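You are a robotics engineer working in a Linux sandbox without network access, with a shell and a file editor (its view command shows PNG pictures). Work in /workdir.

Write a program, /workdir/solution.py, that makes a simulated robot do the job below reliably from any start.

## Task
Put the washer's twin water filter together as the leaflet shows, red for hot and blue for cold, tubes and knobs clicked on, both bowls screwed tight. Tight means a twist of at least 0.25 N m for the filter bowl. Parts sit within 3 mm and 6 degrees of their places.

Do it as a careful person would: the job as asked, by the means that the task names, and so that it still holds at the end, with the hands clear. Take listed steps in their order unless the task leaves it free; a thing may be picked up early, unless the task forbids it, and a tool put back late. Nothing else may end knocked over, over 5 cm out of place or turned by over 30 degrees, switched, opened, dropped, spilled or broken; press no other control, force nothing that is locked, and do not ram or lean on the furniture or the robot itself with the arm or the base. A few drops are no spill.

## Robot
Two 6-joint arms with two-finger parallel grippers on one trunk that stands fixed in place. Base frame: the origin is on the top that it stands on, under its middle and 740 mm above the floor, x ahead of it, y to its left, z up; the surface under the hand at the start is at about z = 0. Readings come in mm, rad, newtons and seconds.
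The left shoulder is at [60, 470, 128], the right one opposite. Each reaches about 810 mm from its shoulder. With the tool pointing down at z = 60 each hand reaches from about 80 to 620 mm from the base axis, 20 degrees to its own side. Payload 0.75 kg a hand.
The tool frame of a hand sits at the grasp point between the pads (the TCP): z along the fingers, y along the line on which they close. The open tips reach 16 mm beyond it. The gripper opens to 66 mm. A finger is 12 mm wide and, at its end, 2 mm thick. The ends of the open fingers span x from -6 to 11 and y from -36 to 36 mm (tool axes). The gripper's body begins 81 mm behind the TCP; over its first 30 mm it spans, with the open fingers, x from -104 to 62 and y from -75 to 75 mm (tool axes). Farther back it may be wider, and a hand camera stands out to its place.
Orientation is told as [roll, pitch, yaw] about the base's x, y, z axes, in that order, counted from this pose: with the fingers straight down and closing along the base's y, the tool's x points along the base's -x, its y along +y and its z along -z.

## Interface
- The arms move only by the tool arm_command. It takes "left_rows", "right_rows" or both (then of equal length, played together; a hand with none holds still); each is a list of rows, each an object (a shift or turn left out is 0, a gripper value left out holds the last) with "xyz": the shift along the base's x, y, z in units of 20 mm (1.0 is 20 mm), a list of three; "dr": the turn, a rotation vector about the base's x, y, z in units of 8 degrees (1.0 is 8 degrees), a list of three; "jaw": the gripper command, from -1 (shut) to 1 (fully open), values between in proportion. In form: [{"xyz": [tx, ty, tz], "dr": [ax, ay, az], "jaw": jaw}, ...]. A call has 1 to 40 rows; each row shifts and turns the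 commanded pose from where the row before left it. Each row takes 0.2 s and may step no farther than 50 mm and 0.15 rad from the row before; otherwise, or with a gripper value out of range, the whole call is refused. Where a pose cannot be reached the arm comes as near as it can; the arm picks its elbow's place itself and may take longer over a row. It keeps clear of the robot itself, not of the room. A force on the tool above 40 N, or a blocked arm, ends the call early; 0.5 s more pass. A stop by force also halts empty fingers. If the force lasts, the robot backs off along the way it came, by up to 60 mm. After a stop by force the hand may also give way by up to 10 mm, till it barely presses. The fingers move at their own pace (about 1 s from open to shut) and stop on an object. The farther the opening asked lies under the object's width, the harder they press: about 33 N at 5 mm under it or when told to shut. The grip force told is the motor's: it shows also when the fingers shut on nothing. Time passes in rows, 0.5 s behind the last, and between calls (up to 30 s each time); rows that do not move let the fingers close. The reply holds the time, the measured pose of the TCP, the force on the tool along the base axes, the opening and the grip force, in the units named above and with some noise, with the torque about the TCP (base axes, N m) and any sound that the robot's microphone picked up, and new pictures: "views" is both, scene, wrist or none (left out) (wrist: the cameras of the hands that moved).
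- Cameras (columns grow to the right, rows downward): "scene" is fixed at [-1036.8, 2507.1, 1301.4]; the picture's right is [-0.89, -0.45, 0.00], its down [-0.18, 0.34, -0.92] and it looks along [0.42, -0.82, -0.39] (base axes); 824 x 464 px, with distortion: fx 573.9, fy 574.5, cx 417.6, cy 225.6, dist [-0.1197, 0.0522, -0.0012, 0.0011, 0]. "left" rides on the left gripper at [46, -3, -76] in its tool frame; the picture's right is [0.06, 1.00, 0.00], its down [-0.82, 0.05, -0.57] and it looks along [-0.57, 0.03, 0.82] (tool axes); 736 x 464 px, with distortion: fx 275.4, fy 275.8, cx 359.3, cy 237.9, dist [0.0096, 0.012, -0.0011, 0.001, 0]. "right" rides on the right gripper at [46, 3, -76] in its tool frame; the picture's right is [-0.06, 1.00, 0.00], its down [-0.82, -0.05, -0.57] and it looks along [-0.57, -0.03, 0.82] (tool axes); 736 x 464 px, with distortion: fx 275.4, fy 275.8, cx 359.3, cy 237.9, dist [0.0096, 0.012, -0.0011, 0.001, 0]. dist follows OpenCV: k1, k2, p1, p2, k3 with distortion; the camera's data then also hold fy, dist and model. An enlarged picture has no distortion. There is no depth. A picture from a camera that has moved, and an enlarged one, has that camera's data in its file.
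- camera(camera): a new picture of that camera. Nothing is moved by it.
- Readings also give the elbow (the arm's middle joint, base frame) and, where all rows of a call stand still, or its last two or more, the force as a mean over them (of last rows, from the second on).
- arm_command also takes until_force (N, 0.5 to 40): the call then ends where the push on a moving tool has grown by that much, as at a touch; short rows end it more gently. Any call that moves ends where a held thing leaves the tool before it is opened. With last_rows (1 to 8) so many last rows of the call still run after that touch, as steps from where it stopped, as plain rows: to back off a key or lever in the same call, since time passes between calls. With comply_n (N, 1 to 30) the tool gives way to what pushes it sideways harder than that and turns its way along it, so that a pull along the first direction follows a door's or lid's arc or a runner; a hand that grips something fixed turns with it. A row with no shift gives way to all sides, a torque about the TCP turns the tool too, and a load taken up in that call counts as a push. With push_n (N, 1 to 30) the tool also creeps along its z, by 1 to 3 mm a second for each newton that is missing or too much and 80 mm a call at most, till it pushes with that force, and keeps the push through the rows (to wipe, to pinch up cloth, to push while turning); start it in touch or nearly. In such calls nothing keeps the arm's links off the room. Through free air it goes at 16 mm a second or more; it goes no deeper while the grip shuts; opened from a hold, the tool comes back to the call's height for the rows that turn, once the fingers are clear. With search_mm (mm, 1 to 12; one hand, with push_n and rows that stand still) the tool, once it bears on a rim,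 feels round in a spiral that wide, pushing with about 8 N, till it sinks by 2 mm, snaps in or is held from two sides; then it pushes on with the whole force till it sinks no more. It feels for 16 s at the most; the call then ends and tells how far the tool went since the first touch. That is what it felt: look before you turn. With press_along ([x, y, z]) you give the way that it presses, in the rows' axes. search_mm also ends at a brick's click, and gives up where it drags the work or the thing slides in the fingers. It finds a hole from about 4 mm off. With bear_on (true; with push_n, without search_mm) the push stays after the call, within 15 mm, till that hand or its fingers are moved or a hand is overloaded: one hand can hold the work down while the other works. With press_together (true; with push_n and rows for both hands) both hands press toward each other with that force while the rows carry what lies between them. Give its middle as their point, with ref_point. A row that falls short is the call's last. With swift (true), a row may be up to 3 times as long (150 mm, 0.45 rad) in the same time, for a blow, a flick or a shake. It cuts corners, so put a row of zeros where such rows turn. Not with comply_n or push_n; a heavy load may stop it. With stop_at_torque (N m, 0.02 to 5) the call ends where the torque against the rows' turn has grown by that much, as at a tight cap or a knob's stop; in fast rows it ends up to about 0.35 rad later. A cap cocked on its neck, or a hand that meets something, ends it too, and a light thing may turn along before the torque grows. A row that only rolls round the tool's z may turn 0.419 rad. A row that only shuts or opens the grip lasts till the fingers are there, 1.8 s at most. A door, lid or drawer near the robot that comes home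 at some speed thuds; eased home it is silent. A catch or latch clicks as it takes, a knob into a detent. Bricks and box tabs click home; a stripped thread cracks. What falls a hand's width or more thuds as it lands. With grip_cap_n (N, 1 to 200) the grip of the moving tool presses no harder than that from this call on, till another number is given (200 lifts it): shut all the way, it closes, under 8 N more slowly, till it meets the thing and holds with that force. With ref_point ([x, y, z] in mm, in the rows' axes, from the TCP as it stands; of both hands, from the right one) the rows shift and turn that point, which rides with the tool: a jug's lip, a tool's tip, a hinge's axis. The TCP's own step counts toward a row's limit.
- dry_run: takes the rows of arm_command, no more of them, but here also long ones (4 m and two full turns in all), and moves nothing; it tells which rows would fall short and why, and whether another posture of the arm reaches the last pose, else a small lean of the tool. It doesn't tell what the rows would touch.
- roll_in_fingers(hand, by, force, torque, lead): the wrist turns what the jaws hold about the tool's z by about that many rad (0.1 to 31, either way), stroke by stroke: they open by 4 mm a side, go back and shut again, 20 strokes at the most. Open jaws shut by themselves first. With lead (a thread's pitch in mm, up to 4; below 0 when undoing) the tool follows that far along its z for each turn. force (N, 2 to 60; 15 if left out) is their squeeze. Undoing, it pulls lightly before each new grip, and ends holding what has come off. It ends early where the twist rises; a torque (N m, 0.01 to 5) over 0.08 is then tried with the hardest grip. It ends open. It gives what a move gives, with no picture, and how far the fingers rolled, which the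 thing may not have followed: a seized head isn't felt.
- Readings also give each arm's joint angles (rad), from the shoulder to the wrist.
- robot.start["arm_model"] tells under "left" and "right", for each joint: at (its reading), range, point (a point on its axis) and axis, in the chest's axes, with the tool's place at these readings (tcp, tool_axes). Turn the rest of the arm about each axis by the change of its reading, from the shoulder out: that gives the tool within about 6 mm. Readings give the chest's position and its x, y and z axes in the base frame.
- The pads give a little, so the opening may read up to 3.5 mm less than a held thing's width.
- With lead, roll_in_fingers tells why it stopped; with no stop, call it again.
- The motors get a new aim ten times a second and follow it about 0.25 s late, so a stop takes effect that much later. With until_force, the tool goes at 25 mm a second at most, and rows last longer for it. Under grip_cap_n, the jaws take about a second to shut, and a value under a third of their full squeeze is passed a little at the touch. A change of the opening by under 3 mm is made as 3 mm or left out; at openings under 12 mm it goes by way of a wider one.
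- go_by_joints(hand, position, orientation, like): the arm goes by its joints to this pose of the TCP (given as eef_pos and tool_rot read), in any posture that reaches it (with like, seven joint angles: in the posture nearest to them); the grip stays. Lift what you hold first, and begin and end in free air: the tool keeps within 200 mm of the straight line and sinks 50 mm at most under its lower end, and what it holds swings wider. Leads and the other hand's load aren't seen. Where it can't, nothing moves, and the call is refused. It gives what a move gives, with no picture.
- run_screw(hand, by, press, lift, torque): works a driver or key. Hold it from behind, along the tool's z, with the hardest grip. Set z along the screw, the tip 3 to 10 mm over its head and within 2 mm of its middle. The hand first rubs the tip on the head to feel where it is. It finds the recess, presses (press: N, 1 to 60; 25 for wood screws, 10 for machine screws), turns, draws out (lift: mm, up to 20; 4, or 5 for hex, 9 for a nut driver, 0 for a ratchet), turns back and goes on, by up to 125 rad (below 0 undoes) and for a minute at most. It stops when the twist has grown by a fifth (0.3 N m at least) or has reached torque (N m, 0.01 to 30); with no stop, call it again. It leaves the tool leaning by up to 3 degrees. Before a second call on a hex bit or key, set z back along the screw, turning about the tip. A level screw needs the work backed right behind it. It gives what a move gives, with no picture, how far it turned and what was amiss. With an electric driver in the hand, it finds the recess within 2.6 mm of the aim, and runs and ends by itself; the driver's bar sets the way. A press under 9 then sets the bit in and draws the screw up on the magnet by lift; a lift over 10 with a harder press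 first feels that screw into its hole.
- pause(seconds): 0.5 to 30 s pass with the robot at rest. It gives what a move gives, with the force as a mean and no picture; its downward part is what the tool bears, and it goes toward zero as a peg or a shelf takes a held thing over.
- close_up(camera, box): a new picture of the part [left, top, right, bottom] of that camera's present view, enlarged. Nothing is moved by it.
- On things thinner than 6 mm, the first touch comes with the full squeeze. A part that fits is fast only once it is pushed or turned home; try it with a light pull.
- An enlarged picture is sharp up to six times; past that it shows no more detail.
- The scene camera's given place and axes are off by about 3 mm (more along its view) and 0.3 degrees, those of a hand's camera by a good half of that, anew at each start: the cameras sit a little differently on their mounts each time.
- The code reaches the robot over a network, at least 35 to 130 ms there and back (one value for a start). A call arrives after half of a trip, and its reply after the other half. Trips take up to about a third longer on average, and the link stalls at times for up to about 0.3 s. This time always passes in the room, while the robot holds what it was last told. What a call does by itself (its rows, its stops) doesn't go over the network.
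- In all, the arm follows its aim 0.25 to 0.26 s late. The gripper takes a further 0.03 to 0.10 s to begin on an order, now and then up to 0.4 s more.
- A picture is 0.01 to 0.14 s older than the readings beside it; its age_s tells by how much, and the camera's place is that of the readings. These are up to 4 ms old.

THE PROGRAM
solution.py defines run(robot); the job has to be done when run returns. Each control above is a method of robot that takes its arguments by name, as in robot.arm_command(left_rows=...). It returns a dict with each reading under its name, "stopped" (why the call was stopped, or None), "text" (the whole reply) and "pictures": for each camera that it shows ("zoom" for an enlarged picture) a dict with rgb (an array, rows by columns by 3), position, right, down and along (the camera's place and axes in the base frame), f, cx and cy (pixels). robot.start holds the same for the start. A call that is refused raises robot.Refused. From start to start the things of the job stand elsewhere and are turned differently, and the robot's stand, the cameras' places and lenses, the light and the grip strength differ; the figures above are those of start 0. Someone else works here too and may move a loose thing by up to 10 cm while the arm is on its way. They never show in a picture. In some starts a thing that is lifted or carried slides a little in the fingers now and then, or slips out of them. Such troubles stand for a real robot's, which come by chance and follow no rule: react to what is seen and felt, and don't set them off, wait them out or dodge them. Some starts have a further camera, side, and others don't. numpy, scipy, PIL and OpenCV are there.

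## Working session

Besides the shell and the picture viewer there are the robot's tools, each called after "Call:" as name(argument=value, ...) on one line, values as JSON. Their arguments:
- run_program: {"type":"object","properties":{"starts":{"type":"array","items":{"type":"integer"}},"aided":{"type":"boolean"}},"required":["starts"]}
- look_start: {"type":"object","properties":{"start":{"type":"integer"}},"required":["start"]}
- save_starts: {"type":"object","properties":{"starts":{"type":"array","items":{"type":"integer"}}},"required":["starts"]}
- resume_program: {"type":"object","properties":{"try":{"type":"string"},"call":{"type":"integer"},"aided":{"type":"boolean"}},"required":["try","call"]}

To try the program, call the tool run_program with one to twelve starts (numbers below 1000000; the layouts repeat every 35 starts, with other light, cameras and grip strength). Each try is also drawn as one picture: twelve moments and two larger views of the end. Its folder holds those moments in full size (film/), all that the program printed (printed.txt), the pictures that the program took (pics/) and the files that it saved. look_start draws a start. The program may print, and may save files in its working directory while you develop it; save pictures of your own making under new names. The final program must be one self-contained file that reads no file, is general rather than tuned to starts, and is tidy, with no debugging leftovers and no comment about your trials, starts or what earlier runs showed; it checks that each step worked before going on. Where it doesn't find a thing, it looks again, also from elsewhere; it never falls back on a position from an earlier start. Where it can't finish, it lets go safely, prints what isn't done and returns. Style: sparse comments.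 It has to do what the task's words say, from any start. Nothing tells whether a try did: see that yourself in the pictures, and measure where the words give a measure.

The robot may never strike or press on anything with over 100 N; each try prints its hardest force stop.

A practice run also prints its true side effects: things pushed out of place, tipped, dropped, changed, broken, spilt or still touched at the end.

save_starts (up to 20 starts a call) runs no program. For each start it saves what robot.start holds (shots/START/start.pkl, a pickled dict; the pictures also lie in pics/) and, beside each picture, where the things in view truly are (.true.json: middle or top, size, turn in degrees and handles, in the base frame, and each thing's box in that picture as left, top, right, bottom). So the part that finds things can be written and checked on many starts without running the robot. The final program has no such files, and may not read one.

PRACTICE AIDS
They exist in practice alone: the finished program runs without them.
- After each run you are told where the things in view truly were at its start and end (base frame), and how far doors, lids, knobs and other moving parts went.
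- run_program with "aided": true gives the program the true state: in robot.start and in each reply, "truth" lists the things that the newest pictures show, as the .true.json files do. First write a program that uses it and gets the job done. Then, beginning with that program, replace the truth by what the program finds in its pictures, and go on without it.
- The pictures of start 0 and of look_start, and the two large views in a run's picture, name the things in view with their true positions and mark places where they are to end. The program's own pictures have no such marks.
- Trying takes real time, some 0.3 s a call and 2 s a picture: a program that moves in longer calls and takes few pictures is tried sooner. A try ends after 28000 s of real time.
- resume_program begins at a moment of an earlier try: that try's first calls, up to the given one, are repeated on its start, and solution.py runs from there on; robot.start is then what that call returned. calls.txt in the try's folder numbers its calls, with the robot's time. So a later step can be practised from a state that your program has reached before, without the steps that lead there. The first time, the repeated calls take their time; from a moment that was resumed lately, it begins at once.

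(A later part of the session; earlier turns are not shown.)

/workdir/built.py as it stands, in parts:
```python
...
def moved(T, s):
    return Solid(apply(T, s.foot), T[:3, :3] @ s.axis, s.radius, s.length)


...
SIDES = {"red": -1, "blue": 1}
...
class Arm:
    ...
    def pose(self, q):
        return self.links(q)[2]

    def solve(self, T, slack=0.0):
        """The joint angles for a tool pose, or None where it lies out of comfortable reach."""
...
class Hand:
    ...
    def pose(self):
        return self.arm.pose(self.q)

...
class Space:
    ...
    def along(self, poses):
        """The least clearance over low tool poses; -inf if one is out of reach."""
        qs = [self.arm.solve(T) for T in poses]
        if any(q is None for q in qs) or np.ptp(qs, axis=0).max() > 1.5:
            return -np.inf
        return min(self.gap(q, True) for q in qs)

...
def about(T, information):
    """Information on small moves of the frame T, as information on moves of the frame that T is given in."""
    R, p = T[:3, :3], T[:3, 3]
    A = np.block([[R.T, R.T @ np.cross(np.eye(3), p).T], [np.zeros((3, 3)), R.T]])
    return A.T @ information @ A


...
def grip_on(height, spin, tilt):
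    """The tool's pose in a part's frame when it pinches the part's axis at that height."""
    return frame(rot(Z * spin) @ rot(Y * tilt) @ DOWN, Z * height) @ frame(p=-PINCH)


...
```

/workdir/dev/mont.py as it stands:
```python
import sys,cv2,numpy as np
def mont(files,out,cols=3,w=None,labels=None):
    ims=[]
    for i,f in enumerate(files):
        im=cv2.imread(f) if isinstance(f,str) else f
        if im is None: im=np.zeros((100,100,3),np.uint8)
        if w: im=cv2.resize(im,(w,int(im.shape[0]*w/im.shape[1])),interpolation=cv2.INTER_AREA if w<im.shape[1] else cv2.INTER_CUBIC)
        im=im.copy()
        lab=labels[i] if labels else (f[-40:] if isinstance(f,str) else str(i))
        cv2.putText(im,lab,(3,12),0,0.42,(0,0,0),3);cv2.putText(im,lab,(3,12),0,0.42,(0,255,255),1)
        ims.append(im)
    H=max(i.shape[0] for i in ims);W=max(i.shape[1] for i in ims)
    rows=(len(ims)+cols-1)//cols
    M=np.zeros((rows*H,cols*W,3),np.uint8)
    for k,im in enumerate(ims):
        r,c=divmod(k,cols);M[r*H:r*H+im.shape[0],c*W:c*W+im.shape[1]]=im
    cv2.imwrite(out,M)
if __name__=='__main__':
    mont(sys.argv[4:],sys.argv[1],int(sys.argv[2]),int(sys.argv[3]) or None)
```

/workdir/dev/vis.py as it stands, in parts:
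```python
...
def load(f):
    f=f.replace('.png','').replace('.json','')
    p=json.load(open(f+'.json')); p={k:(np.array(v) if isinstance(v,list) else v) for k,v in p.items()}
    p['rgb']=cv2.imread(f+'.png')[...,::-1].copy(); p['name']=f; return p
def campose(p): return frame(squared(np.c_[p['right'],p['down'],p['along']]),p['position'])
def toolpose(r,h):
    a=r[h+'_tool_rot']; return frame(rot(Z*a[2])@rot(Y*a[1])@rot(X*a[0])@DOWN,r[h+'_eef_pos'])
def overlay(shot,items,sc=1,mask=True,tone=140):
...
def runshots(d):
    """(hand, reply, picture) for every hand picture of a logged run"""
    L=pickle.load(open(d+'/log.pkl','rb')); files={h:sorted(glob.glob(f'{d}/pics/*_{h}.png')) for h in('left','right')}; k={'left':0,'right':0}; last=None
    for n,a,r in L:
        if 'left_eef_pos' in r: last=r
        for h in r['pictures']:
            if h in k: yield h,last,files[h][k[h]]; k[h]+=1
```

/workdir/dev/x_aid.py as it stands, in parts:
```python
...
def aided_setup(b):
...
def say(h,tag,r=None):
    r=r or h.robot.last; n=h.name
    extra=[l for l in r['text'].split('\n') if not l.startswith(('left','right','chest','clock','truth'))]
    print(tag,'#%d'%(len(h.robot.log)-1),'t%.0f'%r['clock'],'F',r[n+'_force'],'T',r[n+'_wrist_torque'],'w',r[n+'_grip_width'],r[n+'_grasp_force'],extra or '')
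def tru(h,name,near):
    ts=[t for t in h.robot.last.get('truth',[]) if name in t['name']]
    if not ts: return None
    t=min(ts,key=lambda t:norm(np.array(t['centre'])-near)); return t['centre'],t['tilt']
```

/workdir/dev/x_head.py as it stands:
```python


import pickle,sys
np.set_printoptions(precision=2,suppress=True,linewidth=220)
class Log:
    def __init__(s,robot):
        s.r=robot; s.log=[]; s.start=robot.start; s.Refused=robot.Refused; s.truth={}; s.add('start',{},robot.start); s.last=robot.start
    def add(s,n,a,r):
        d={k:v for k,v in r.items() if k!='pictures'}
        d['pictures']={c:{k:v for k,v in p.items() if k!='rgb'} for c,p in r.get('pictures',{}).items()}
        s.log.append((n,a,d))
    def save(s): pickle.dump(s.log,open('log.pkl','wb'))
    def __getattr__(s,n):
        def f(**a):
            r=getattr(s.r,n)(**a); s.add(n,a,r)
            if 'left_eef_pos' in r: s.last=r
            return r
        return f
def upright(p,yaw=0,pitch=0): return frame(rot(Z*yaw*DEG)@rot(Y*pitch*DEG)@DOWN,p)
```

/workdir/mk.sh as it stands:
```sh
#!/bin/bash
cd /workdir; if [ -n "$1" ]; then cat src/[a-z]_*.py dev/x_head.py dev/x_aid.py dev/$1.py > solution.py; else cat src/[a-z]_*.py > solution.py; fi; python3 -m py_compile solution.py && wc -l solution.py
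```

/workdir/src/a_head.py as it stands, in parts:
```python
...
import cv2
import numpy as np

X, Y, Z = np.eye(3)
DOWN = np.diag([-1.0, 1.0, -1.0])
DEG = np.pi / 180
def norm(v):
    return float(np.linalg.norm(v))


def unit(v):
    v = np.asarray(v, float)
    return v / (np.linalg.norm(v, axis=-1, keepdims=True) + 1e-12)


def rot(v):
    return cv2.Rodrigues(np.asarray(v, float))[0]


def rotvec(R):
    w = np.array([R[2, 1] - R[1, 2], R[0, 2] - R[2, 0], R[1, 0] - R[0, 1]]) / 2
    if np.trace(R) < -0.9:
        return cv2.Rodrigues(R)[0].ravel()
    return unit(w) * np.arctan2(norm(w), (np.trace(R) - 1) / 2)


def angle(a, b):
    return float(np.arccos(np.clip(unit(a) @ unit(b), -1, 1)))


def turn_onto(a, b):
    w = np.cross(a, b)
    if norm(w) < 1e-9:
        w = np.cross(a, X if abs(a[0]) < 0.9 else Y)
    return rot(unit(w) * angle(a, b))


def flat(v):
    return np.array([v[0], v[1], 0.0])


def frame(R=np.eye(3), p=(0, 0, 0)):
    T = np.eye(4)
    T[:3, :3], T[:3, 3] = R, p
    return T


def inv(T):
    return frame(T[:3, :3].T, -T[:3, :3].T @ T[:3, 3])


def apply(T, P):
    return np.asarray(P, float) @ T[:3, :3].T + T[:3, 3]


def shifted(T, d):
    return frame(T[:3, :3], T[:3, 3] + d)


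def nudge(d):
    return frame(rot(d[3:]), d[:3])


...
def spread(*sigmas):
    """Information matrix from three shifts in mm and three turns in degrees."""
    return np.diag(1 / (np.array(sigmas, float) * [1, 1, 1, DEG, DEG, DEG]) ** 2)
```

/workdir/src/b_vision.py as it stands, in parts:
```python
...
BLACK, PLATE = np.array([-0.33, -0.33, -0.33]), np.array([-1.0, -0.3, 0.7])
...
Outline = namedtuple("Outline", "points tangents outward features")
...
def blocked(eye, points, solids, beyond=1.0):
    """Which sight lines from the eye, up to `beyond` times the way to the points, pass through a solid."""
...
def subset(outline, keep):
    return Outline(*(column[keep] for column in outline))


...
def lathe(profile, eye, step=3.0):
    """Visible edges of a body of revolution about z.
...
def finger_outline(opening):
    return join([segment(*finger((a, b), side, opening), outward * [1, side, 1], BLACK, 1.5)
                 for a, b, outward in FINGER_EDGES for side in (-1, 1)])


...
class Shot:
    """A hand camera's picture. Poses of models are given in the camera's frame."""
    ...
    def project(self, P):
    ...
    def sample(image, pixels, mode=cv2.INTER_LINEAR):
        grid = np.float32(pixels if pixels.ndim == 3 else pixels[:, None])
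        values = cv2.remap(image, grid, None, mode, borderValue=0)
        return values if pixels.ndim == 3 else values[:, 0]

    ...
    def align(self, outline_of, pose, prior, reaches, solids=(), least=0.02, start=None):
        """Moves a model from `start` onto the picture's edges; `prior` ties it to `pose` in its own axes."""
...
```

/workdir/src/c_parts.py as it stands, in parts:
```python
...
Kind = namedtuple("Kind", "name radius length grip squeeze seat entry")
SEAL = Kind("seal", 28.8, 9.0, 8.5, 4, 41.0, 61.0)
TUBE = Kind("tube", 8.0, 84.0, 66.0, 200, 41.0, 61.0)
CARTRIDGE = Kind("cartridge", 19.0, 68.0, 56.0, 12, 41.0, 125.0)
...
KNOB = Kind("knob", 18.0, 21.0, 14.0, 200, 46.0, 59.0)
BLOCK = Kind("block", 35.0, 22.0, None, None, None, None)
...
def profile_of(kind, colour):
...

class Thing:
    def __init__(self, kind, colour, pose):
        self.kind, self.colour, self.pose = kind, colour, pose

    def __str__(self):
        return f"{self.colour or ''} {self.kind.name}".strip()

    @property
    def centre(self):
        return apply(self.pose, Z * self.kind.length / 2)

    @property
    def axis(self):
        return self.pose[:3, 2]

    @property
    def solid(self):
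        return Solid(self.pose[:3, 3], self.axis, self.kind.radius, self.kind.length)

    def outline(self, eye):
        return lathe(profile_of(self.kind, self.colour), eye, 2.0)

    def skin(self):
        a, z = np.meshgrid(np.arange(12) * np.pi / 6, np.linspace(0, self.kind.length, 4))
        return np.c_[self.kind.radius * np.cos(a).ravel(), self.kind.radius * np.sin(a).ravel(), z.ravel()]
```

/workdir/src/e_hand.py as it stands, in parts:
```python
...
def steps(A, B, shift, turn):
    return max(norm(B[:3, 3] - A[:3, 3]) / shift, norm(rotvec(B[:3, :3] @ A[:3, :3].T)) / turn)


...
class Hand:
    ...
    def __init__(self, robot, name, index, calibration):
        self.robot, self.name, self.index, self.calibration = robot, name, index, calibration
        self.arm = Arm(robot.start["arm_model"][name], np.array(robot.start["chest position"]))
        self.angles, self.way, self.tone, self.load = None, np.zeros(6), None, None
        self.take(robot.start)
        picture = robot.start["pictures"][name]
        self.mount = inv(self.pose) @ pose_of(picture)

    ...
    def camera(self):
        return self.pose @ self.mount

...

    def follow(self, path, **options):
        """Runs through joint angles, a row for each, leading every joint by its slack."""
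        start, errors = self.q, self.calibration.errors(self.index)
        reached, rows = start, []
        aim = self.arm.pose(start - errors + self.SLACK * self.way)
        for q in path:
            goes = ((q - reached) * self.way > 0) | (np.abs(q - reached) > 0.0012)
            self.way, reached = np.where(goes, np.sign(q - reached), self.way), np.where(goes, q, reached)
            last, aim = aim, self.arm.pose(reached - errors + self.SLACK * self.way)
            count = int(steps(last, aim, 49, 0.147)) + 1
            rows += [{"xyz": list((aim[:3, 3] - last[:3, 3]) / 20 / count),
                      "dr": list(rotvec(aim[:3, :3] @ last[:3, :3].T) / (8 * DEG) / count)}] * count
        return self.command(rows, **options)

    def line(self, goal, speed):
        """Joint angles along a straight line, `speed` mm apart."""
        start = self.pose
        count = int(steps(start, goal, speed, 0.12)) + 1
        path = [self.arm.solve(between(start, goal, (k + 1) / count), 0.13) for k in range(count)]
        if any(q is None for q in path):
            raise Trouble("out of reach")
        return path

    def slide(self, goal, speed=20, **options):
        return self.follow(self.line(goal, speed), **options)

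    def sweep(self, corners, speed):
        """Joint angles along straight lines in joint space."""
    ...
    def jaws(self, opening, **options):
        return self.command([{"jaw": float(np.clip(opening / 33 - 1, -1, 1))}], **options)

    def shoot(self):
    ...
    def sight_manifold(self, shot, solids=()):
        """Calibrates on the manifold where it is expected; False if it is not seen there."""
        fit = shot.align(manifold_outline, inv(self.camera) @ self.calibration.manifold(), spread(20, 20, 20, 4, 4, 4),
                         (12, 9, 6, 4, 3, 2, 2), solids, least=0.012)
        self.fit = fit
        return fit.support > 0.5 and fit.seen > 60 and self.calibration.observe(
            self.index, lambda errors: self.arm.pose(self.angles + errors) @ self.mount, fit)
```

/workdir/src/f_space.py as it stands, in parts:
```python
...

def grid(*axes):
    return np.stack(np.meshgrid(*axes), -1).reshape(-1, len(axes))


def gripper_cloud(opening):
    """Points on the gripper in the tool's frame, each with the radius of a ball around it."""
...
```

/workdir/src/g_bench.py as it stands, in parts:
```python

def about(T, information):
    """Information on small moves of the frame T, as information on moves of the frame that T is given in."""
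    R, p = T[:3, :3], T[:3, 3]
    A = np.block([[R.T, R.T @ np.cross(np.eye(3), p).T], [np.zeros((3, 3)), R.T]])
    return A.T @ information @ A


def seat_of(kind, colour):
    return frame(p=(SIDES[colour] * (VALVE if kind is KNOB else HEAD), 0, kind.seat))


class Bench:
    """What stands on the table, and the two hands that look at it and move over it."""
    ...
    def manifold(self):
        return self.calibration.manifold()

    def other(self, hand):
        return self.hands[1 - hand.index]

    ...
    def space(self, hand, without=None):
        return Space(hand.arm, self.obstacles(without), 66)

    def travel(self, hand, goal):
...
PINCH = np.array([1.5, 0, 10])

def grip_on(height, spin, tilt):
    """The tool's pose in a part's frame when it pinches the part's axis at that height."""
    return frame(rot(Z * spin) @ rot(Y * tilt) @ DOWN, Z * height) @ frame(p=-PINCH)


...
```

Call:
run_program(starts=[1], aided=true)

```text
start 1: the program ran to its end; ended at 165 s after 116 calls; force stops 1, the hardest at 42 N; side effects: none; picture: runs/012_start1/film.png
truly, at the start (base frame, mm): filter manifold middle [239.0, 25.0, 31.0], turned -88.0 degrees; bowl seal middle [205.0, 392.0, 5.0], turned -7.0 degrees; red cartridge middle [254.0, -238.0, 34.0], turned -44.0 degrees; bowl seal middle [517.0, -305.0, 5.0], turned 154.0 degrees; blue cartridge middle [384.0, 197.0, 34.0], turned -4.0 degrees; strainer tube middle [261.0, 280.0, 42.0], turned -57.0 degrees; filter bowl middle [416.0, 361.0, 28.0], turned -149.0 degrees; red valve knob middle [407.0, 254.0, 11.0], turned 82.0 degrees; strainer tube middle [426.0, -184.0, 42.0], turned -122.0 degrees; filter bowl middle [454.0, -47.0, 28.0], turned -120.0 degrees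; blue valve knob middle [390.0, -294.0, 11.0], turned 115.0 degrees; holder block middle [426.0, -184.0, 11.0], turned -122.0 degrees; holder block middle [261.0, 280.0, 11.0], turned -57.0 degrees; leaflet middle [640.0, 34.0, 133.0], turned -92.0 degrees
truly, at the end (base frame, mm): filter manifold middle [238.0, 26.0, 31.0], turned -88.0 degrees; bowl seal middle [275.0, 178.0, 13.0], turned 174.0 degrees; red cartridge middle [254.0, -238.0, 34.0], turned -44.0 degrees; bowl seal middle [517.0, -305.0, 5.0], turned 154.0 degrees; blue cartridge middle [238.0, 84.0, 92.0], turned 8.0 degrees; strainer tube middle [265.0, 86.0, 82.0], turned -48.0 degrees; filter bowl middle [416.0, 361.0, 28.0], turned -149.0 degrees; red valve knob middle [407.0, 254.0, 11.0], turned 82.0 degrees; strainer tube middle [426.0, -184.0, 42.0], turned -122.0 degrees; filter bowl middle [454.0, -47.0, 28.0], turned -120.0 degrees; blue valve knob middle [390.0, -294.0, 11.0], turned 115.0 degrees; holder block middle [261.0, 279.0, 11.0], turned -58.0 degrees; holder block middle [426.0, -184.0, 11.0], turned -122.0 degrees; leaflet middle [640.0, 34.0, 133.0], turned -92.0 degrees
o far: 1, the hardest at 42 N']
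[ 0.71  1.89 12.64]
after ([275.0, 178.0, 13.0], 162) [236.96  82.74  60.  ]
err [-0.8   0.49  0.15]
grip #59 t98 F [1.4, -0.7, 2.5] T [0.08, 0.16, -0.04] w 14.2 33.1 ['stops so far: 1, the hardest at 42 N']
grip #60 t98 F [-0.9, 0.0, 4.1] T [-0.04, 0.06, 0.02] w 14.2 32.9 ['stops so far: 1, the hardest at 42 N']
lifted #62 t101 F [0.6, -0.8, -4.0] T [-0.08, -0.18, -0.03] w 14.2 33.1 ['stops so far: 1, the hardest at 42 N']
hold [ 0.11  0.02 32.49] ([262.0, 278.0, 95.0], 1) [262.47 279.48  94.91]
True 0.88 [ 3.35 -0.49 30.34]; True 0.89 [-0.71  0.11 28.59]; True 0.88 [-1.03  1.12 25.09]; True 0.88 [ 0.98  1.03 24.17]; True 0.89 [ 0.44 -1.63 25.77]; ([240.0, 86.0, 106.0], 1) [238.36  84.94 106.96]
down #77 t116 F [2.9, -2.2, 15.6] T [0.23, 0.11, 0.02] w 14.2 33.1 ['stops so far: 1, the hardest at 42 N']
[ 0.81  5.81 15.65]
push8 #78 t119 F [1.1, 1.6, 6.8] T [-0.14, -0.16, -0.02] w 14.2 33.2 ['stops so far: 1, the hardest at 42 N']
[ 0.33  6.18 15.92] [-0.34 -0.98  0.13]
push15 #79 t121 F [3.4, -1.8, 17.5] T [0.21, -0.02, -0.04] w 14.2 33.1 ['stops so far: 1, the hardest at 42 N']
[ 1.49  8.82 14.92] [-0.82 -1.27  0.34]
push25 #80 t124 F [7.8, -2.0, 19.0] T [0.05, -0.01, 0.02] w 14.2 33.5 ['stops so far: 1, the hardest at 42 N']
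[ 2.52 19.33  0.56] [-2.08 -2.08  1.34]
after ([266.0, 87.0, 82.0], 44) [236.96  82.74  60.  ]
err [ 0.36 -0.01 -0.57]
grip #93 t139 F [-1.2, 0.3, 5.5] T [0.05, -0.03, 0.06] w 37.1 9.3 ['stops so far: 1, the hardest at 42 N']
grip #94 t140 F [-1.7, 1.0, 6.1] T [0.07, -0.05, 0.0] w 37.1 9.8 ['stops so far: 1, the hardest at 42 N']
lifted #96 t143 F [0.2, 0.1, -3.4] T [-0.07, -0.16, 0.01] w 37.1 9.7 ['stops so far: 1, the hardest at 42 N']
hold [ 1.14  0.07 30.89] ([387.0, 199.0, 84.0], 0) [386.06 196.96  84.62]
True 0.92 [ 3.36  2.07 99.53]; True 0.92 [-1.73  0.68 93.45]; True 0.92 [ 0.72 -0.17 91.33]; ([240.0, 83.0, 167.0], 0) [237.08  83.07 166.33]
down #106 t154 F [0.0, -0.8, 3.7] T [0.19, 0.08, -0.03] w 37.1 9.6 ['stops so far: 1, the hardest at 42 N']
[-1.28 -1.24 59.39]
down #107 t157 F [-0.1, -1.4, 4.1] T [0.13, 0.13, -0.02] w 37.0 10.2 ['stops so far: 1, the hardest at 42 N']
[-0.95  0.32 28.  ]
down #108 t158 F [2.7, -3.6, 7.2] T [0.2, 0.02, -0.03] w 36.5 9.2 ['stops so far: 1, the hardest at 42 N']
[ 1.43  3.72 12.88]
down #109 t160 F [5.1, -4.3, 13.5] T [0.1, 0.0, 0.02] w 36.5 9.1 ['stops so far: 1, the hardest at 42 N']
[1.13 6.29 3.86]
after ([238.0, 84.0, 92.0], 45) [236.96  82.74  60.  ]
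```

```bash
cd /workdir; R=runs/012_start1; head -22 $R/printed.txt | cut -c1-330; ls $R/pics | grep png | tr '\n' ' '; python3 dev/mont.py dev/m.png 3 520 $(ls $R/pics/*zoom.png | head -9)
```

```text
err [ 0.44  1.23 -0.67]
grip #29 t59 F [2.5, -1.1, 1.4] T [0.12, 0.1, -0.03] w 32.2 3.5 
grip #30 t60 F [0.8, 0.7, 2.2] T [0.11, 0.13, -0.03] w 32.2 3.4 
lifted #32 t62 F [0.4, -0.2, -4.5] T [-0.03, -0.17, -0.02] w 32.2 3.5 
hold [ 1.12  0.02 12.53] ([207.0, 389.0, 60.0], 1) [206.82 391.48  58.92]
True 0.89 [-1.42 -0.8  25.  ]; True 0.90 [-0.77  2.42 28.94]; True 0.89 [ 1.48 -0.59 27.75]; True 0.89 [-0.51  0.71 24.03]; ([244.0, 82.0, 69.0], 0) [237.91  83.19  69.53]
down #44 t77 F [-0.7, 3.2, 19.6] T [0.61, 0.2, -0.01] w 33.0 6.0 
[-0.38  1.38 19.97]
down #45 t78 F [-0.3, 1.2, -0.3] T [-0.19, -0.03, 0.07] w 27.8 12.7 ['stops so far: 1, the hardest at 42 N', 'stopped in row 4 (left hand): the force on the tool passed its limit at 42 N (the readings are from after the stop); the commanded pose is now the measured one']
[ 1.32  1.57 12.64]
down #46 t80 F [-3.1, 5.0, 18.6] T [-0.22, 0.2, -0.03] w 28.5 2.9 ['stops so far: 1, the hardest at 42 N']
[ 0.71  1.89 12.64]
after ([275.0, 178.0, 13.0], 162) [236.96  82.74  60.  ]
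err [-0.8   0.49  0.15]
grip #59 t98 F [1.4, -0.7, 2.5] T [0.08, 0.16, -0.04] w 14.2 33.1 ['stops so far: 1, the hardest at 42 N']
grip #60 t98 F [-0.9, 0.0, 4.1] T [-0.04, 0.06, 0.02] w 14.2 32.9 ['stops so far: 1, the hardest at 42 N']
lifted #62 t101 F [0.6, -0.8, -4.0] T [-0.08, -0.18, -0.03] w 14.2 33.1 ['stops so far: 1, the hardest at 42 N']
hold [ 0.11  0.02 32.49] ([262.0, 278.0, 95.0], 1) [262.47 279.48  94.91]
True 0.88 [ 3.35 -0.49 30.34]; True 0.89 [-0.71  0.11 28.59]; True 0.88 [-1.03  1.12 25.09]; True 0.88 [ 0.98  1.03 24.17]; True 0.89 [ 0.44 -1.63 25.77]; ([240.0, 86.0, 106.0], 1) [238.36  84.94 106.96]
down #77 t116 F [2.9, -2.2, 15.6] T [0.23, 0.11, 0.02] w 14.2 33.1 ['stops so far: 1, the hardest at 42 N']
[ 0.81  5.81 15.65]
push8 #78 t119 F [1.1, 1.6, 6.8] T [-0.14, -0.16, -0.02] w 14.2 33.2 ['stops so far: 1, the hardest at 42 N']
000_left.png 000_right.png 000_scene.png 000_side.png 002_left.png 005_right.png 007_left.png 010_left.png 013_left.png 015_left.png 019_right.png 022_right.png 025_right.png 027_right.png 033_left.png 039_left.png 041_left.png 042_zoom.png 045_left.png 047_left.png 049_left.png 052_left.png 053_right.png 054_zoom.png 059_right.png 060_zoom.png 064_left.png 065_right.png 066_zoom.png 069_left.png 075_left.png 077_left.png 078_zoom.png 081_left.png 083_left.png 085_left.png 087_left.png 090_left.png 092_right.png 093_zoom.png 099_right.png 100_zoom.png 104_left.png 105_right.png 106_zoom.png 109_left.png 115_left.png 117_left.png 118_zoom.png 120_left.png 123_left.png 125_left.png 126_right.png 127_zoom.png 133_right.png 134_zoom.png 137_left.png 138_right.png 140_zoom.png 
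```

View /workdir/dev/m.png

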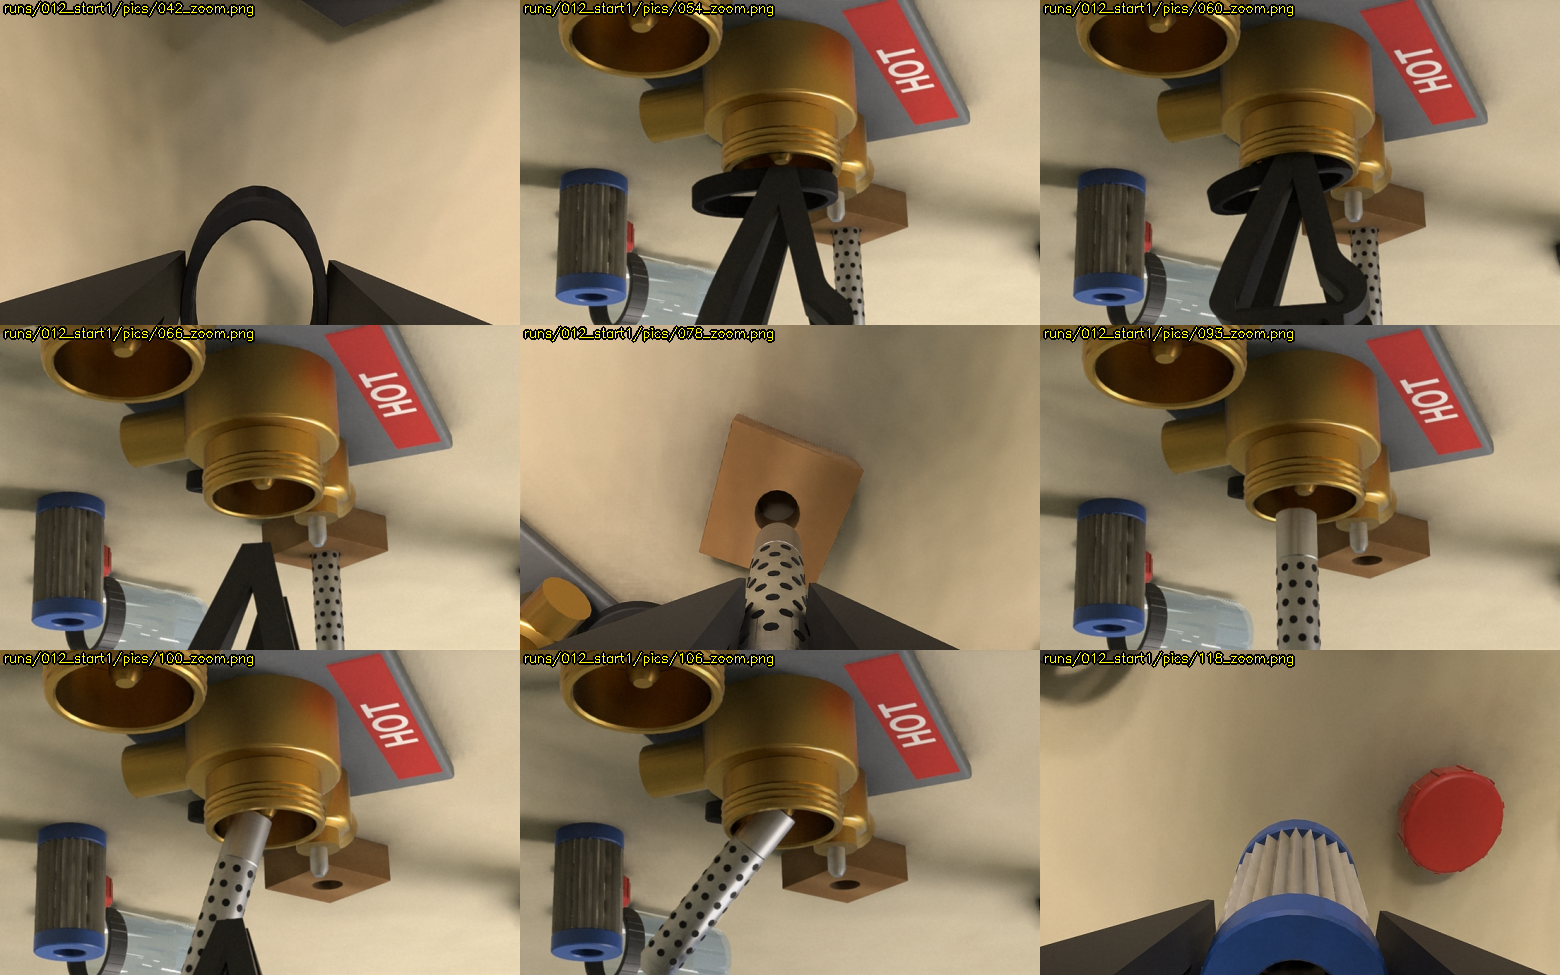

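```bash
cd /workdir; R=runs/012_start1/pics; python3 - <<'EOF'
import cv2,numpy as np,sys
sys.path.insert(0,'/workdir/dev'); from mont import mont
R='/workdir/runs/012_start1/pics/'
c=lambda n,b,s:cv2.resize(cv2.imread(R+n+'.png')[b[1]:b[3],b[0]:b[2]],None,fx=s,fy=s,interpolation=cv2.INTER_CUBIC)
mont([c('077_left',(260,60,460,330),2.6),c('090_left',(260,60,460,330),2.6),c('093_zoom',(300,220,485,461),2.85)],'/workdir/dev/m.png',3)
EOF
```

```text
(no output)
```

View /workdir/dev/m.png

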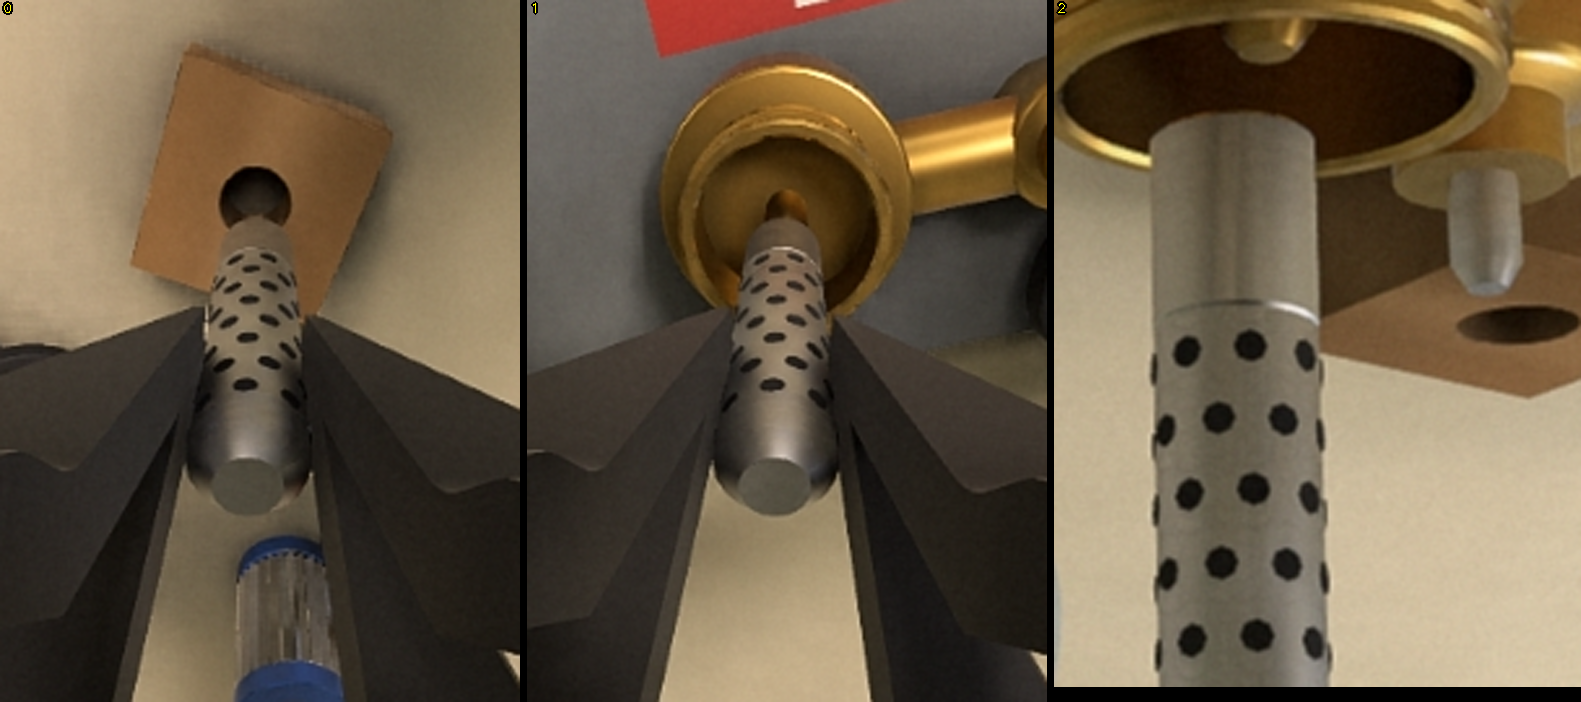

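```bash
cd /workdir; python3 - <<'EOF'
s=open('src/b_vision.py').read()
s+='''
    def lock(self, outline_of, pose, prior, solids=(), least=0.02, tries=2500):
        """Like align, but first tries many poses drawn from the prior and goes on from the best."""
        outline = outline_of(inv(pose)[:3, 3])
        outline = subset(outline, ~blocked(np.zeros(3), apply(pose, outline.points), solids))
        outline = subset(outline, slice(None, None, len(outline.points) // 90 + 1))
        moves = np.random.default_rng(0).standard_normal((tries, 6)) @ np.linalg.inv(np.linalg.cholesky(prior))
        turns = pose[:3, :3] @ Rotation.from_rotvec(moves[:, 3:]).as_matrix()
        sides = np.r_[outline.points - 1.5 * outline.outward, outline.points + 2 * outline.outward]
        pixels = self.project(sides @ turns.transpose(0, 2, 1) + apply(pose, moves[:, :3])[:, None])
        pixels = pixels.reshape(tries, -1, 2)
        inner, outer = np.split(self.sample(self.image, pixels), 2, axis=1)
        free = np.minimum(*np.split(self.sample(self.free, pixels, cv2.INTER_NEAREST), 2, axis=1))
        scores = (np.clip(((inner - outer) * outline.features).sum(2) / (8 * least), -0.3, 1) * free).sum(1)
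        starts = [pose] + [pose @ nudge(moves[k]) for k in np.argsort(-scores)[:4]]
        fits = [self.align(outline_of, pose, prior, (5, 3, 2, 2), solids, least, start) for start in starts]
        return max(fits, key=lambda fit: fit.support * np.sqrt(fit.seen))
'''
open('src/b_vision.py','w').write(s)
s=open('src/a_head.py').read()
s=s.replace("import numpy as np\n","import numpy as np\nfrom scipy.spatial.transform import Rotation\n")
s+='''

def grid(*axes):
    return np.stack(np.meshgrid(*axes), -1).reshape(-1, len(axes))
'''
open('src/a_head.py','w').write(s)
s=open('src/f_space.py').read()
s=s.replace('''def grid(*axes):
    return np.stack(np.meshgrid(*axes), -1).reshape(-1, len(axes))


''','')
open('src/f_space.py','w').write(s)
s=open('src/c_parts.py').read()
s=s.replace('''class Thing:''','''DOT=[24,6.6,1.5]
def dot_outline(eye):
    """The rims of the tube's black dots; its shiny wall shows no reliable edge."""
    row, column, a = grid(np.arange(8), np.arange(8), np.arange(6) * np.pi / 3).T
    around = (column + row / 2) * np.pi / 4
    normal = np.c_[np.cos(around), np.sin(around), 0 * a]
    side, middle = np.cross(Z, normal), 8.15 * normal + np.outer(DOT[0] + DOT[1] * row, Z)
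    outward = np.cos(a)[:, None] * side + np.outer(np.sin(a), Z)
    outline = Outline(middle + DOT[2] * outward, np.cross(normal, outward), outward, np.tile(BLACK, (len(a), 1)))
    return subset(outline, (unit(eye - middle) * normal).sum(1) > 0.45 * np.sin(angle(eye - 46 * Z, Z)))


class Thing:''')
s=s.replace('''        return lathe(profile_of(self.kind, self.colour), eye, 2.0)''','''        return dot_outline(eye) if self.kind is TUBE else lathe(profile_of(self.kind, self.colour), eye, 2.0)''')
open('src/c_parts.py','w').write(s)
EOF
cat > dev/t12.py <<'EOF'
from vis import *
import time,vis
exec(open('dev/x_head.py').read())
d='runs/012_start1'; S={os.path.basename(f)[:3]:(h,r,f) for h,r,f in runshots(d)}
h,r,f=S['002']; p=load(f); m0=inv(toolpose(r,h))@campose(p); tone=np.median(p['rgb'][:170].reshape(-1,3),0); s=Shot(p,tone,m0,66); s.free[:]=1
m=inv(s.align(lambda e:finger_outline(r[h+'_grip_width']),inv(m0),spread(2,2,2,.2,.2,.2),(20,12,6,3,2),least=.03).pose)
out=[]
for n in('077','090'):
  h,r,f=S[n]; s=Shot(load(f),tone,m,r[h+'_grip_width']); hold=inv(grip_on(66,0,0))
  for pitch in(6.3,6.6,6.8,7,7.2):
    vis.DOT[1]=pitch; t0=time.time()
    prior=about(frame(p=Z*66),spread(3,.7,2,1,3,20)); fit=s.lock(dot_outline,inv(m)@hold,prior); T=m@fit.pose
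    print(n,pitch,'%.2f'%fit.support,fit.seen,T[:3,3],T[:3,2],apply(T,Z*66),np.sqrt(np.diag(np.linalg.inv(fit.information+prior)))*[1,1,1,57,57,57],'%.2f'%(time.time()-t0))
    if pitch==6.8: out.append(overlay(s,[(dot_outline,fit.pose),(lambda e:lathe([(0,0,BLACK),(8,0,BLACK),(8,78,BLACK),(4.2,84,None),(0,84,None)],e,1),fit.pose)],4)[440:1120,1200:1680])
mont(out,'dev/m.png',2)
EOF
python3 dev/t12.py
```

```text
077 6.3 1.00 91 [-1.72  0.47 73.96] [-0.05 -0.01 -1.  ] [-4.84 -0.02  8.03] [0.48 0.35 1.49 0.35 0.49 1.46] 0.06
077 6.6 1.00 90 [-2.58  0.48 74.75] [-0.03 -0.01 -1.  ] [-4.29  0.    8.77] [0.45 0.35 1.51 0.33 0.47 1.51] 0.05
077 6.8 0.99 91 [-3.15  0.51 75.27] [-0.01 -0.01 -1.  ] [-3.96  0.03  9.28] [0.44 0.34 1.52 0.32 0.46 1.49] 0.04
077 7 0.99 90 [-3.71  0.53 75.79] [ 0.   -0.01 -1.  ] [-3.65  0.06  9.79] [0.44 0.35 1.55 0.32 0.46 1.58] 0.05
077 7.2 0.99 89 [-4.21  0.56 76.12] [ 0.01 -0.01 -1.  ] [-3.28  0.08 10.13] [0.44 0.35 1.58 0.32 0.46 1.63] 0.04
090 6.3 0.88 97 [-0.81  0.24 75.62] [-0.02 -0.   -1.  ] [-2.32  0.01  9.64] [0.5  0.39 1.72 0.4  0.52 1.47] 0.04
090 6.6 0.99 90 [-2.64  0.41 74.8 ] [-0.03 -0.01 -1.  ] [-4.32  0.01  8.82] [0.46 0.35 1.51 0.33 0.47 1.54] 0.04
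090 6.8 0.98 90 [-3.2   0.43 75.3 ] [-0.01 -0.01 -1.  ] [-3.98  0.03  9.3 ] [0.45 0.35 1.53 0.33 0.46 1.56] 0.04
090 7 0.99 89 [-3.73  0.46 75.75] [ 0.   -0.01 -1.  ] [-3.64  0.05  9.75] [0.45 0.35 1.57 0.32 0.46 1.6 ] 0.04
090 7.2 0.98 89 [-4.21  0.49 76.11] [ 0.01 -0.01 -1.  ] [-3.3   0.08 10.12] [0.44 0.35 1.59 0.32 0.46 1.66] 0.05
```

View /workdir/dev/m.png

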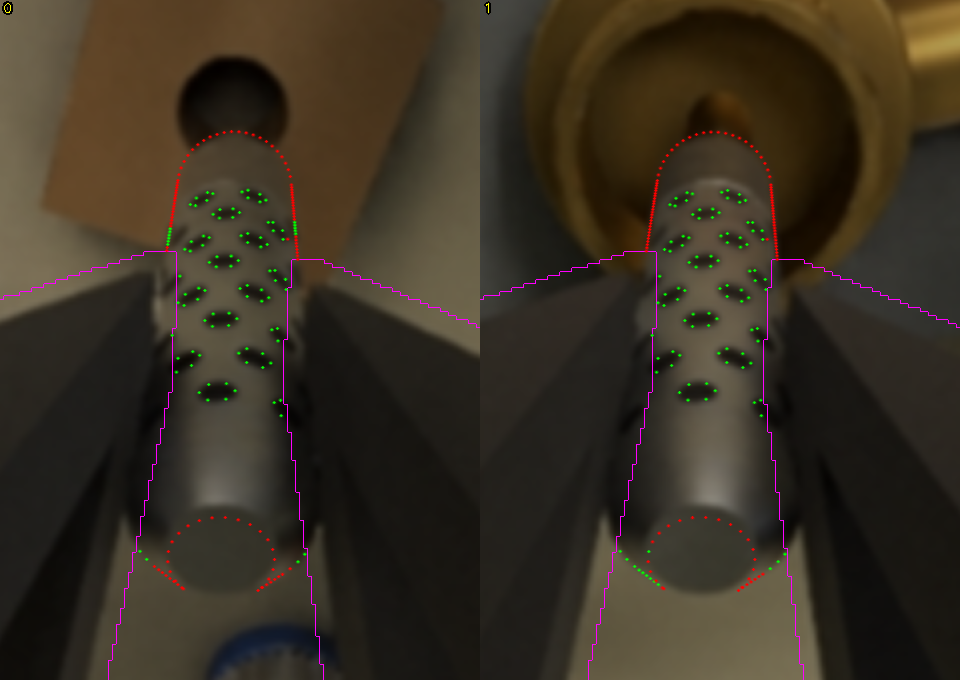

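```bash
cd /workdir; python3 - <<'EOF'
s=open('src/c_parts.py').read()
s=s.replace("DOT=[24,6.6,1.5]","DOT=[23,7.0,1.5,7.9]").replace("8.15 * normal","DOT[3] * normal")
s=s.replace('''SEAL = Kind("seal", 28.8, 9.0, 8.5, 4,''','''SEAL = Kind("seal", 28.8, 9.0, 10.5, 15,''').replace("84.0, 66.0","84.0, 48.0")
s=s.replace('''    def skin(self):''','''    def leeway(self, point, across, *sigmas):
        """A prior on the pose, about a point and in axes with z along the part and y towards `across`."""
        x = unit(np.cross(across, self.axis))
        F = frame(np.c_[x, np.cross(self.axis, x), self.axis], point)
        return about(inv(self.pose) @ F, spread(*sigmas, 20 if self.kind is TUBE else 2))

    def skin(self):''')
open('src/c_parts.py','w').write(s)
s=open('src/g_bench.py').read()
a=s.index("def about"); b=s.index("def seat_of")
about=s[a:b]; s=s[:a]+s[b:]
s=s[:s.index("def grip_on")]+'''def grip_on(height, spin, tilt, aside=0.0):
    """The tool's pose in a part's frame when it pinches the part at that height, `aside` of its axis."""
    return frame(rot(Z * spin)) @ frame(rot(Y * tilt) @ DOWN, (0, aside, height)) @ frame(p=-PINCH)


def backed(T, distance):
    return shifted(T, -distance * T[:3, 2])
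'''
open('src/g_bench.py','w').write(s)
open('src/a_head.py','a').write("\n\n"+about.rstrip()+"\n")
s=open('src/e_hand.py').read()
s=s.replace('''        self.angles, self.way, self.tone, self.load = None, np.zeros(6), None, None
''','''        self.angles, self.tone, self.load = None, None, None
        self.way, self.lead = np.zeros(6), np.zeros(6)
''')
a=s.index("    def follow"); b=s.index("    def line")
s=s[:a]+'''    def follow(self, path, **options):
        """Runs through joint angles, a row for each, leading every joint by its slack."""
        start, errors = self.q, self.calibration.errors(self.index)
        reached, rows, command = start, [], start - errors + self.lead
        aim = self.arm.pose(command)
        for q in path:
            goes = ((q - reached) * self.way > 0) | (np.abs(q - reached) > 0.0012)
            self.way, reached = np.where(goes, np.sign(q - reached), self.way), np.where(goes, q, reached)
            command = np.where(goes, reached - errors + self.SLACK * self.way, command)
            last, aim = aim, self.arm.pose(command)
            count = int(steps(last, aim, 49, 0.147)) + 1
            rows += [{"xyz": list((aim[:3, 3] - last[:3, 3]) / 20 / count),
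                      "dr": list(rotvec(aim[:3, :3] @ last[:3, :3].T) / (8 * DEG) / count)}] * count
        reply = self.command(rows, **options)
        trust = 0.5 * np.exp(-norm(reached - start) / 0.2)
        self.lead = trust * (command - self.angles) + (1 - trust) * self.SLACK * self.way
        if reply["stopped"]:
            self.way, self.lead = np.zeros(6), np.zeros(6)
        return reply

    def trim(self, point, shift):
        """Shifts a point of the tool sideways with the wrist alone, which moves more finely than the arm."""
        q = self.q
        effects = [(apply(self.arm.pose(q + 1e-4 * e), point) - apply(self.pose, point))[:2] for e in np.eye(6)[3:5]]
        return self.follow([q + np.r_[0, 0, 0, np.linalg.solve(np.transpose(effects), 1e-4 * shift[:2]), 0]])

'''+s[b:]
s+='''
    def sight_load(self, shot):
        """Measures how the held part sits in the fingers."""
        load, to_camera = self.load, inv(self.mount)
        prior = load.leeway(PINCH, Y, 2.5, 1.5, 3, 2, 3)
        fit = shot.lock(load.outline, to_camera @ load.pose, prior)
        self.lfit = fit
        if fit.support > 0.6:
            load.pose = self.mount @ fit.pose
        return fit.support > 0.6
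'''
open('src/e_hand.py','w').write(s)
EOF
cat >> dev/x_aid.py <<'EOF'
def side_look(b,h,p):
    o=b.other(h); d=unit(flat(p-o.arm.shoulder)); yaw=np.arctan2(d[1],d[0])/DEG
    T=upright([0,0,0],yaw,-36); v=T[:3,:3]@[-np.sin(.55),0,np.cos(.55)]; T[:3,3]=p-v*400-T[:3,:3]@[46,0,-76]
    b.travel(o,T); return o
def zoom(h,p,w=70):
    s=h.shoot(); u=s.project(apply(inv(h.camera),p))[0]; u[0]=np.clip(u[0],w,736-w); u[1]=np.clip(u[1],w*.63,464-w*.63)
    h.robot.close_up(camera=h.name,box=[int(u[0]-w),int(u[1]-w*.63),int(u[0]+w),int(u[1]+w*.63)])
EOF
sed -i "s/('left','right','chest','clock','truth')/('left','right','chest','clock','truth','stops so')/" dev/x_aid.py
cat > dev/e7.py <<'EOF'
def run(robot):
    rb=Log(robot); b=Bench(rb)
    try: go(rb,b)
    finally: rb.save()
def relook(b,h,th):
    shot=h.shoot(); C=inv(h.camera); c0=th.centre
    fit=shot.lock(th.outline,C@th.pose,th.leeway(th.centre,X,4,4,1.5,1,1),[moved(C,t.solid) for t in b.loose if t is not th and t.kind is not BLOCK])
    if fit.support>.6: th.pose=h.camera@fit.pose
    print('look %.2f'%fit.support,fit.seen,th.centre-c0,end=' ')
def take(b,h,th):
    sp=b.space(h,th); best=None; aside=26.6*(th.kind is SEAL)
    for spin in np.arange(24)*15*DEG:
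        T=th.pose@grip_on(th.kind.grip,spin,0,aside); g=sp.along([T,backed(T,40),backed(T,80)])
        if g>5:
            c=min(g,25)-3*abs(h.arm.solve(T)[5])
            if best is None or c>best[0]: best=c,T
    T=best[1]; c0=th.centre; goal=lambda:shifted(T,th.centre-c0)
    b.travel(h,backed(T,80)); relook(b,h,th); h.slide(backed(goal(),30)); relook(b,h,th)
    if aside: h.jaws(26)
    h.slide(backed(goal(),10),10); h.slide(goal(),5)
    print('err',h.pose[:3,3]-goal()[:3,3]); say(h,'grip',h.jaws(0,grip_cap_n=th.kind.squeeze))
    b.loose.remove(th); th.pose=inv(h.pose)@th.pose; h.load=th; c0=th.centre
    h.slide(shifted(h.pose,Z*50),10); h.sight_load(h.shoot()); print('hold %.2f'%h.lfit.support,c0,th.centre,th.axis,tru(h,th.kind.name,h.pose[:3,3]),apply(h.pose,th.centre)); h.robot.close_up(camera=h.name,box=[200,20,520,222])
def hover(b,h,colour,top):
    th=h.load; k=th.kind; sp=b.space(h); best=None
    level=lambda:frame(turn_onto(th.axis,-Z*np.sign(-th.axis[2]))@np.eye(3))
    def tool(S):
        x=unit(np.cross(Y,th.axis)); F=frame(np.c_[x,np.cross(th.axis,x),th.axis],th.pose[:3,3]); return S@inv(F)
    for spin in np.arange(24)*15*DEG:
        S=seat_of(k,colour)@frame(rot(Z*spin)); T=b.manifold@tool(S); up=k.entry+10-k.seat
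        g=sp.along([shifted(T,Z*(18 if k is SEAL else 3)),shifted(T,Z*up)])
        if g>-5:
            c=min(g,10)+5*(tool(S)[0,0]*SIDES[colour] if k is KNOB else -tool(S)[1,0])-abs(h.arm.solve(T)[5])
            if best is None or c>best[0]: best=c,S
    S=best[1]; goal=lambda z:b.manifold@tool(shifted(S,Z*(z-k.seat)))
    err=lambda:(inv(b.manifold)@h.pose@th.pose)[:3,3]-S[:3,3]
    b.travel(h,goal(k.entry+14))
    for i,z in enumerate((top+8,top+2,0,0,0,0)):
        shot=h.shoot(); h.sight_load(shot); ok=h.sight_manifold(shot,[moved(inv(h.mount),th.solid)]); e=err(); print(ok,'%.2f %.2f'%(h.fit.support,h.lfit.support),e,end='; ')
        if i==5 or (i>1 and norm(e[:2])<.5): break
        if z: h.slide(goal(z),5)
        else: h.trim(th.pose[:3,3],-b.manifold[:3,:3]@e)
    print(tru(h,k.name,h.pose[:3,3]),apply(h.pose,th.centre),th.centre)
    return goal,err
def show(b,h,o):
    d=unit(flat(o.camera[:3,3]-h.pose[:3,3])); yaw=np.arctan2(d[1],d[0])/DEG
    b.travel(h,upright(apply(b.manifold,[0,0,0])+[0,170,220],yaw,-65)); zoom(o,apply(h.pose,h.load.centre),62)
def go(rb,b):
    aided_setup(b); h=b.hands[0]
    colour=min(SIDES,key=lambda c:norm((b.manifold@seat_of(TUBE,c))[:3,3]-h.arm.shoulder))
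    near=lambda k:min((t for t in b.loose if t.kind is k),key=lambda t:norm(t.centre-h.arm.shoulder))
    p=apply(b.manifold,[SIDES[colour]*58,0,60]); o=side_look(b,h,p)
    for k in(SEAL,TUBE,KNOB):
        th=near(k); take(b,h,th); p=(b.manifold@seat_of(k,colour))[:3,3]+Z*20
        if k is not SEAL:
            try: show(b,h,o)
            except Trouble as e: print(e)
        goal,err=hover(b,h,colour,{SEAL:61,TUBE:56.5,KNOB:59}[k]); zoom(o,p)
        if k is not SEAL:
            h.slide(shifted(h.pose,-Z*7),2); say(h,'down'); print(err()); zoom(o,p)
            for n in(12,25,30):
                say(h,'push%d'%n,h.command([{'xyz':[0,0,0]}]*10,push_n=n,**({'search_mm':4} if n==12 else {}))); print(err(),rotvec(h.pose[:3,:3]@goal(41)[:3,:3].T)/DEG); h.way[:]=0
        else:
            h.slide(shifted(h.pose,-Z*(err()[2]+41-56)),2); say(h,'down'); print(err())
        zoom(o,p); h.jaws(14 if k is SEAL else 66); h.load=None; h.slide(shifted(h.pose,Z*60)); h.jaws(66); b.fitted.append((k,colour)); h.shoot(); print('after',tru(h,k.name,p),p); zoom(o,p)
EOF
./mk.sh e7
```

```text
1009 solution.py
```

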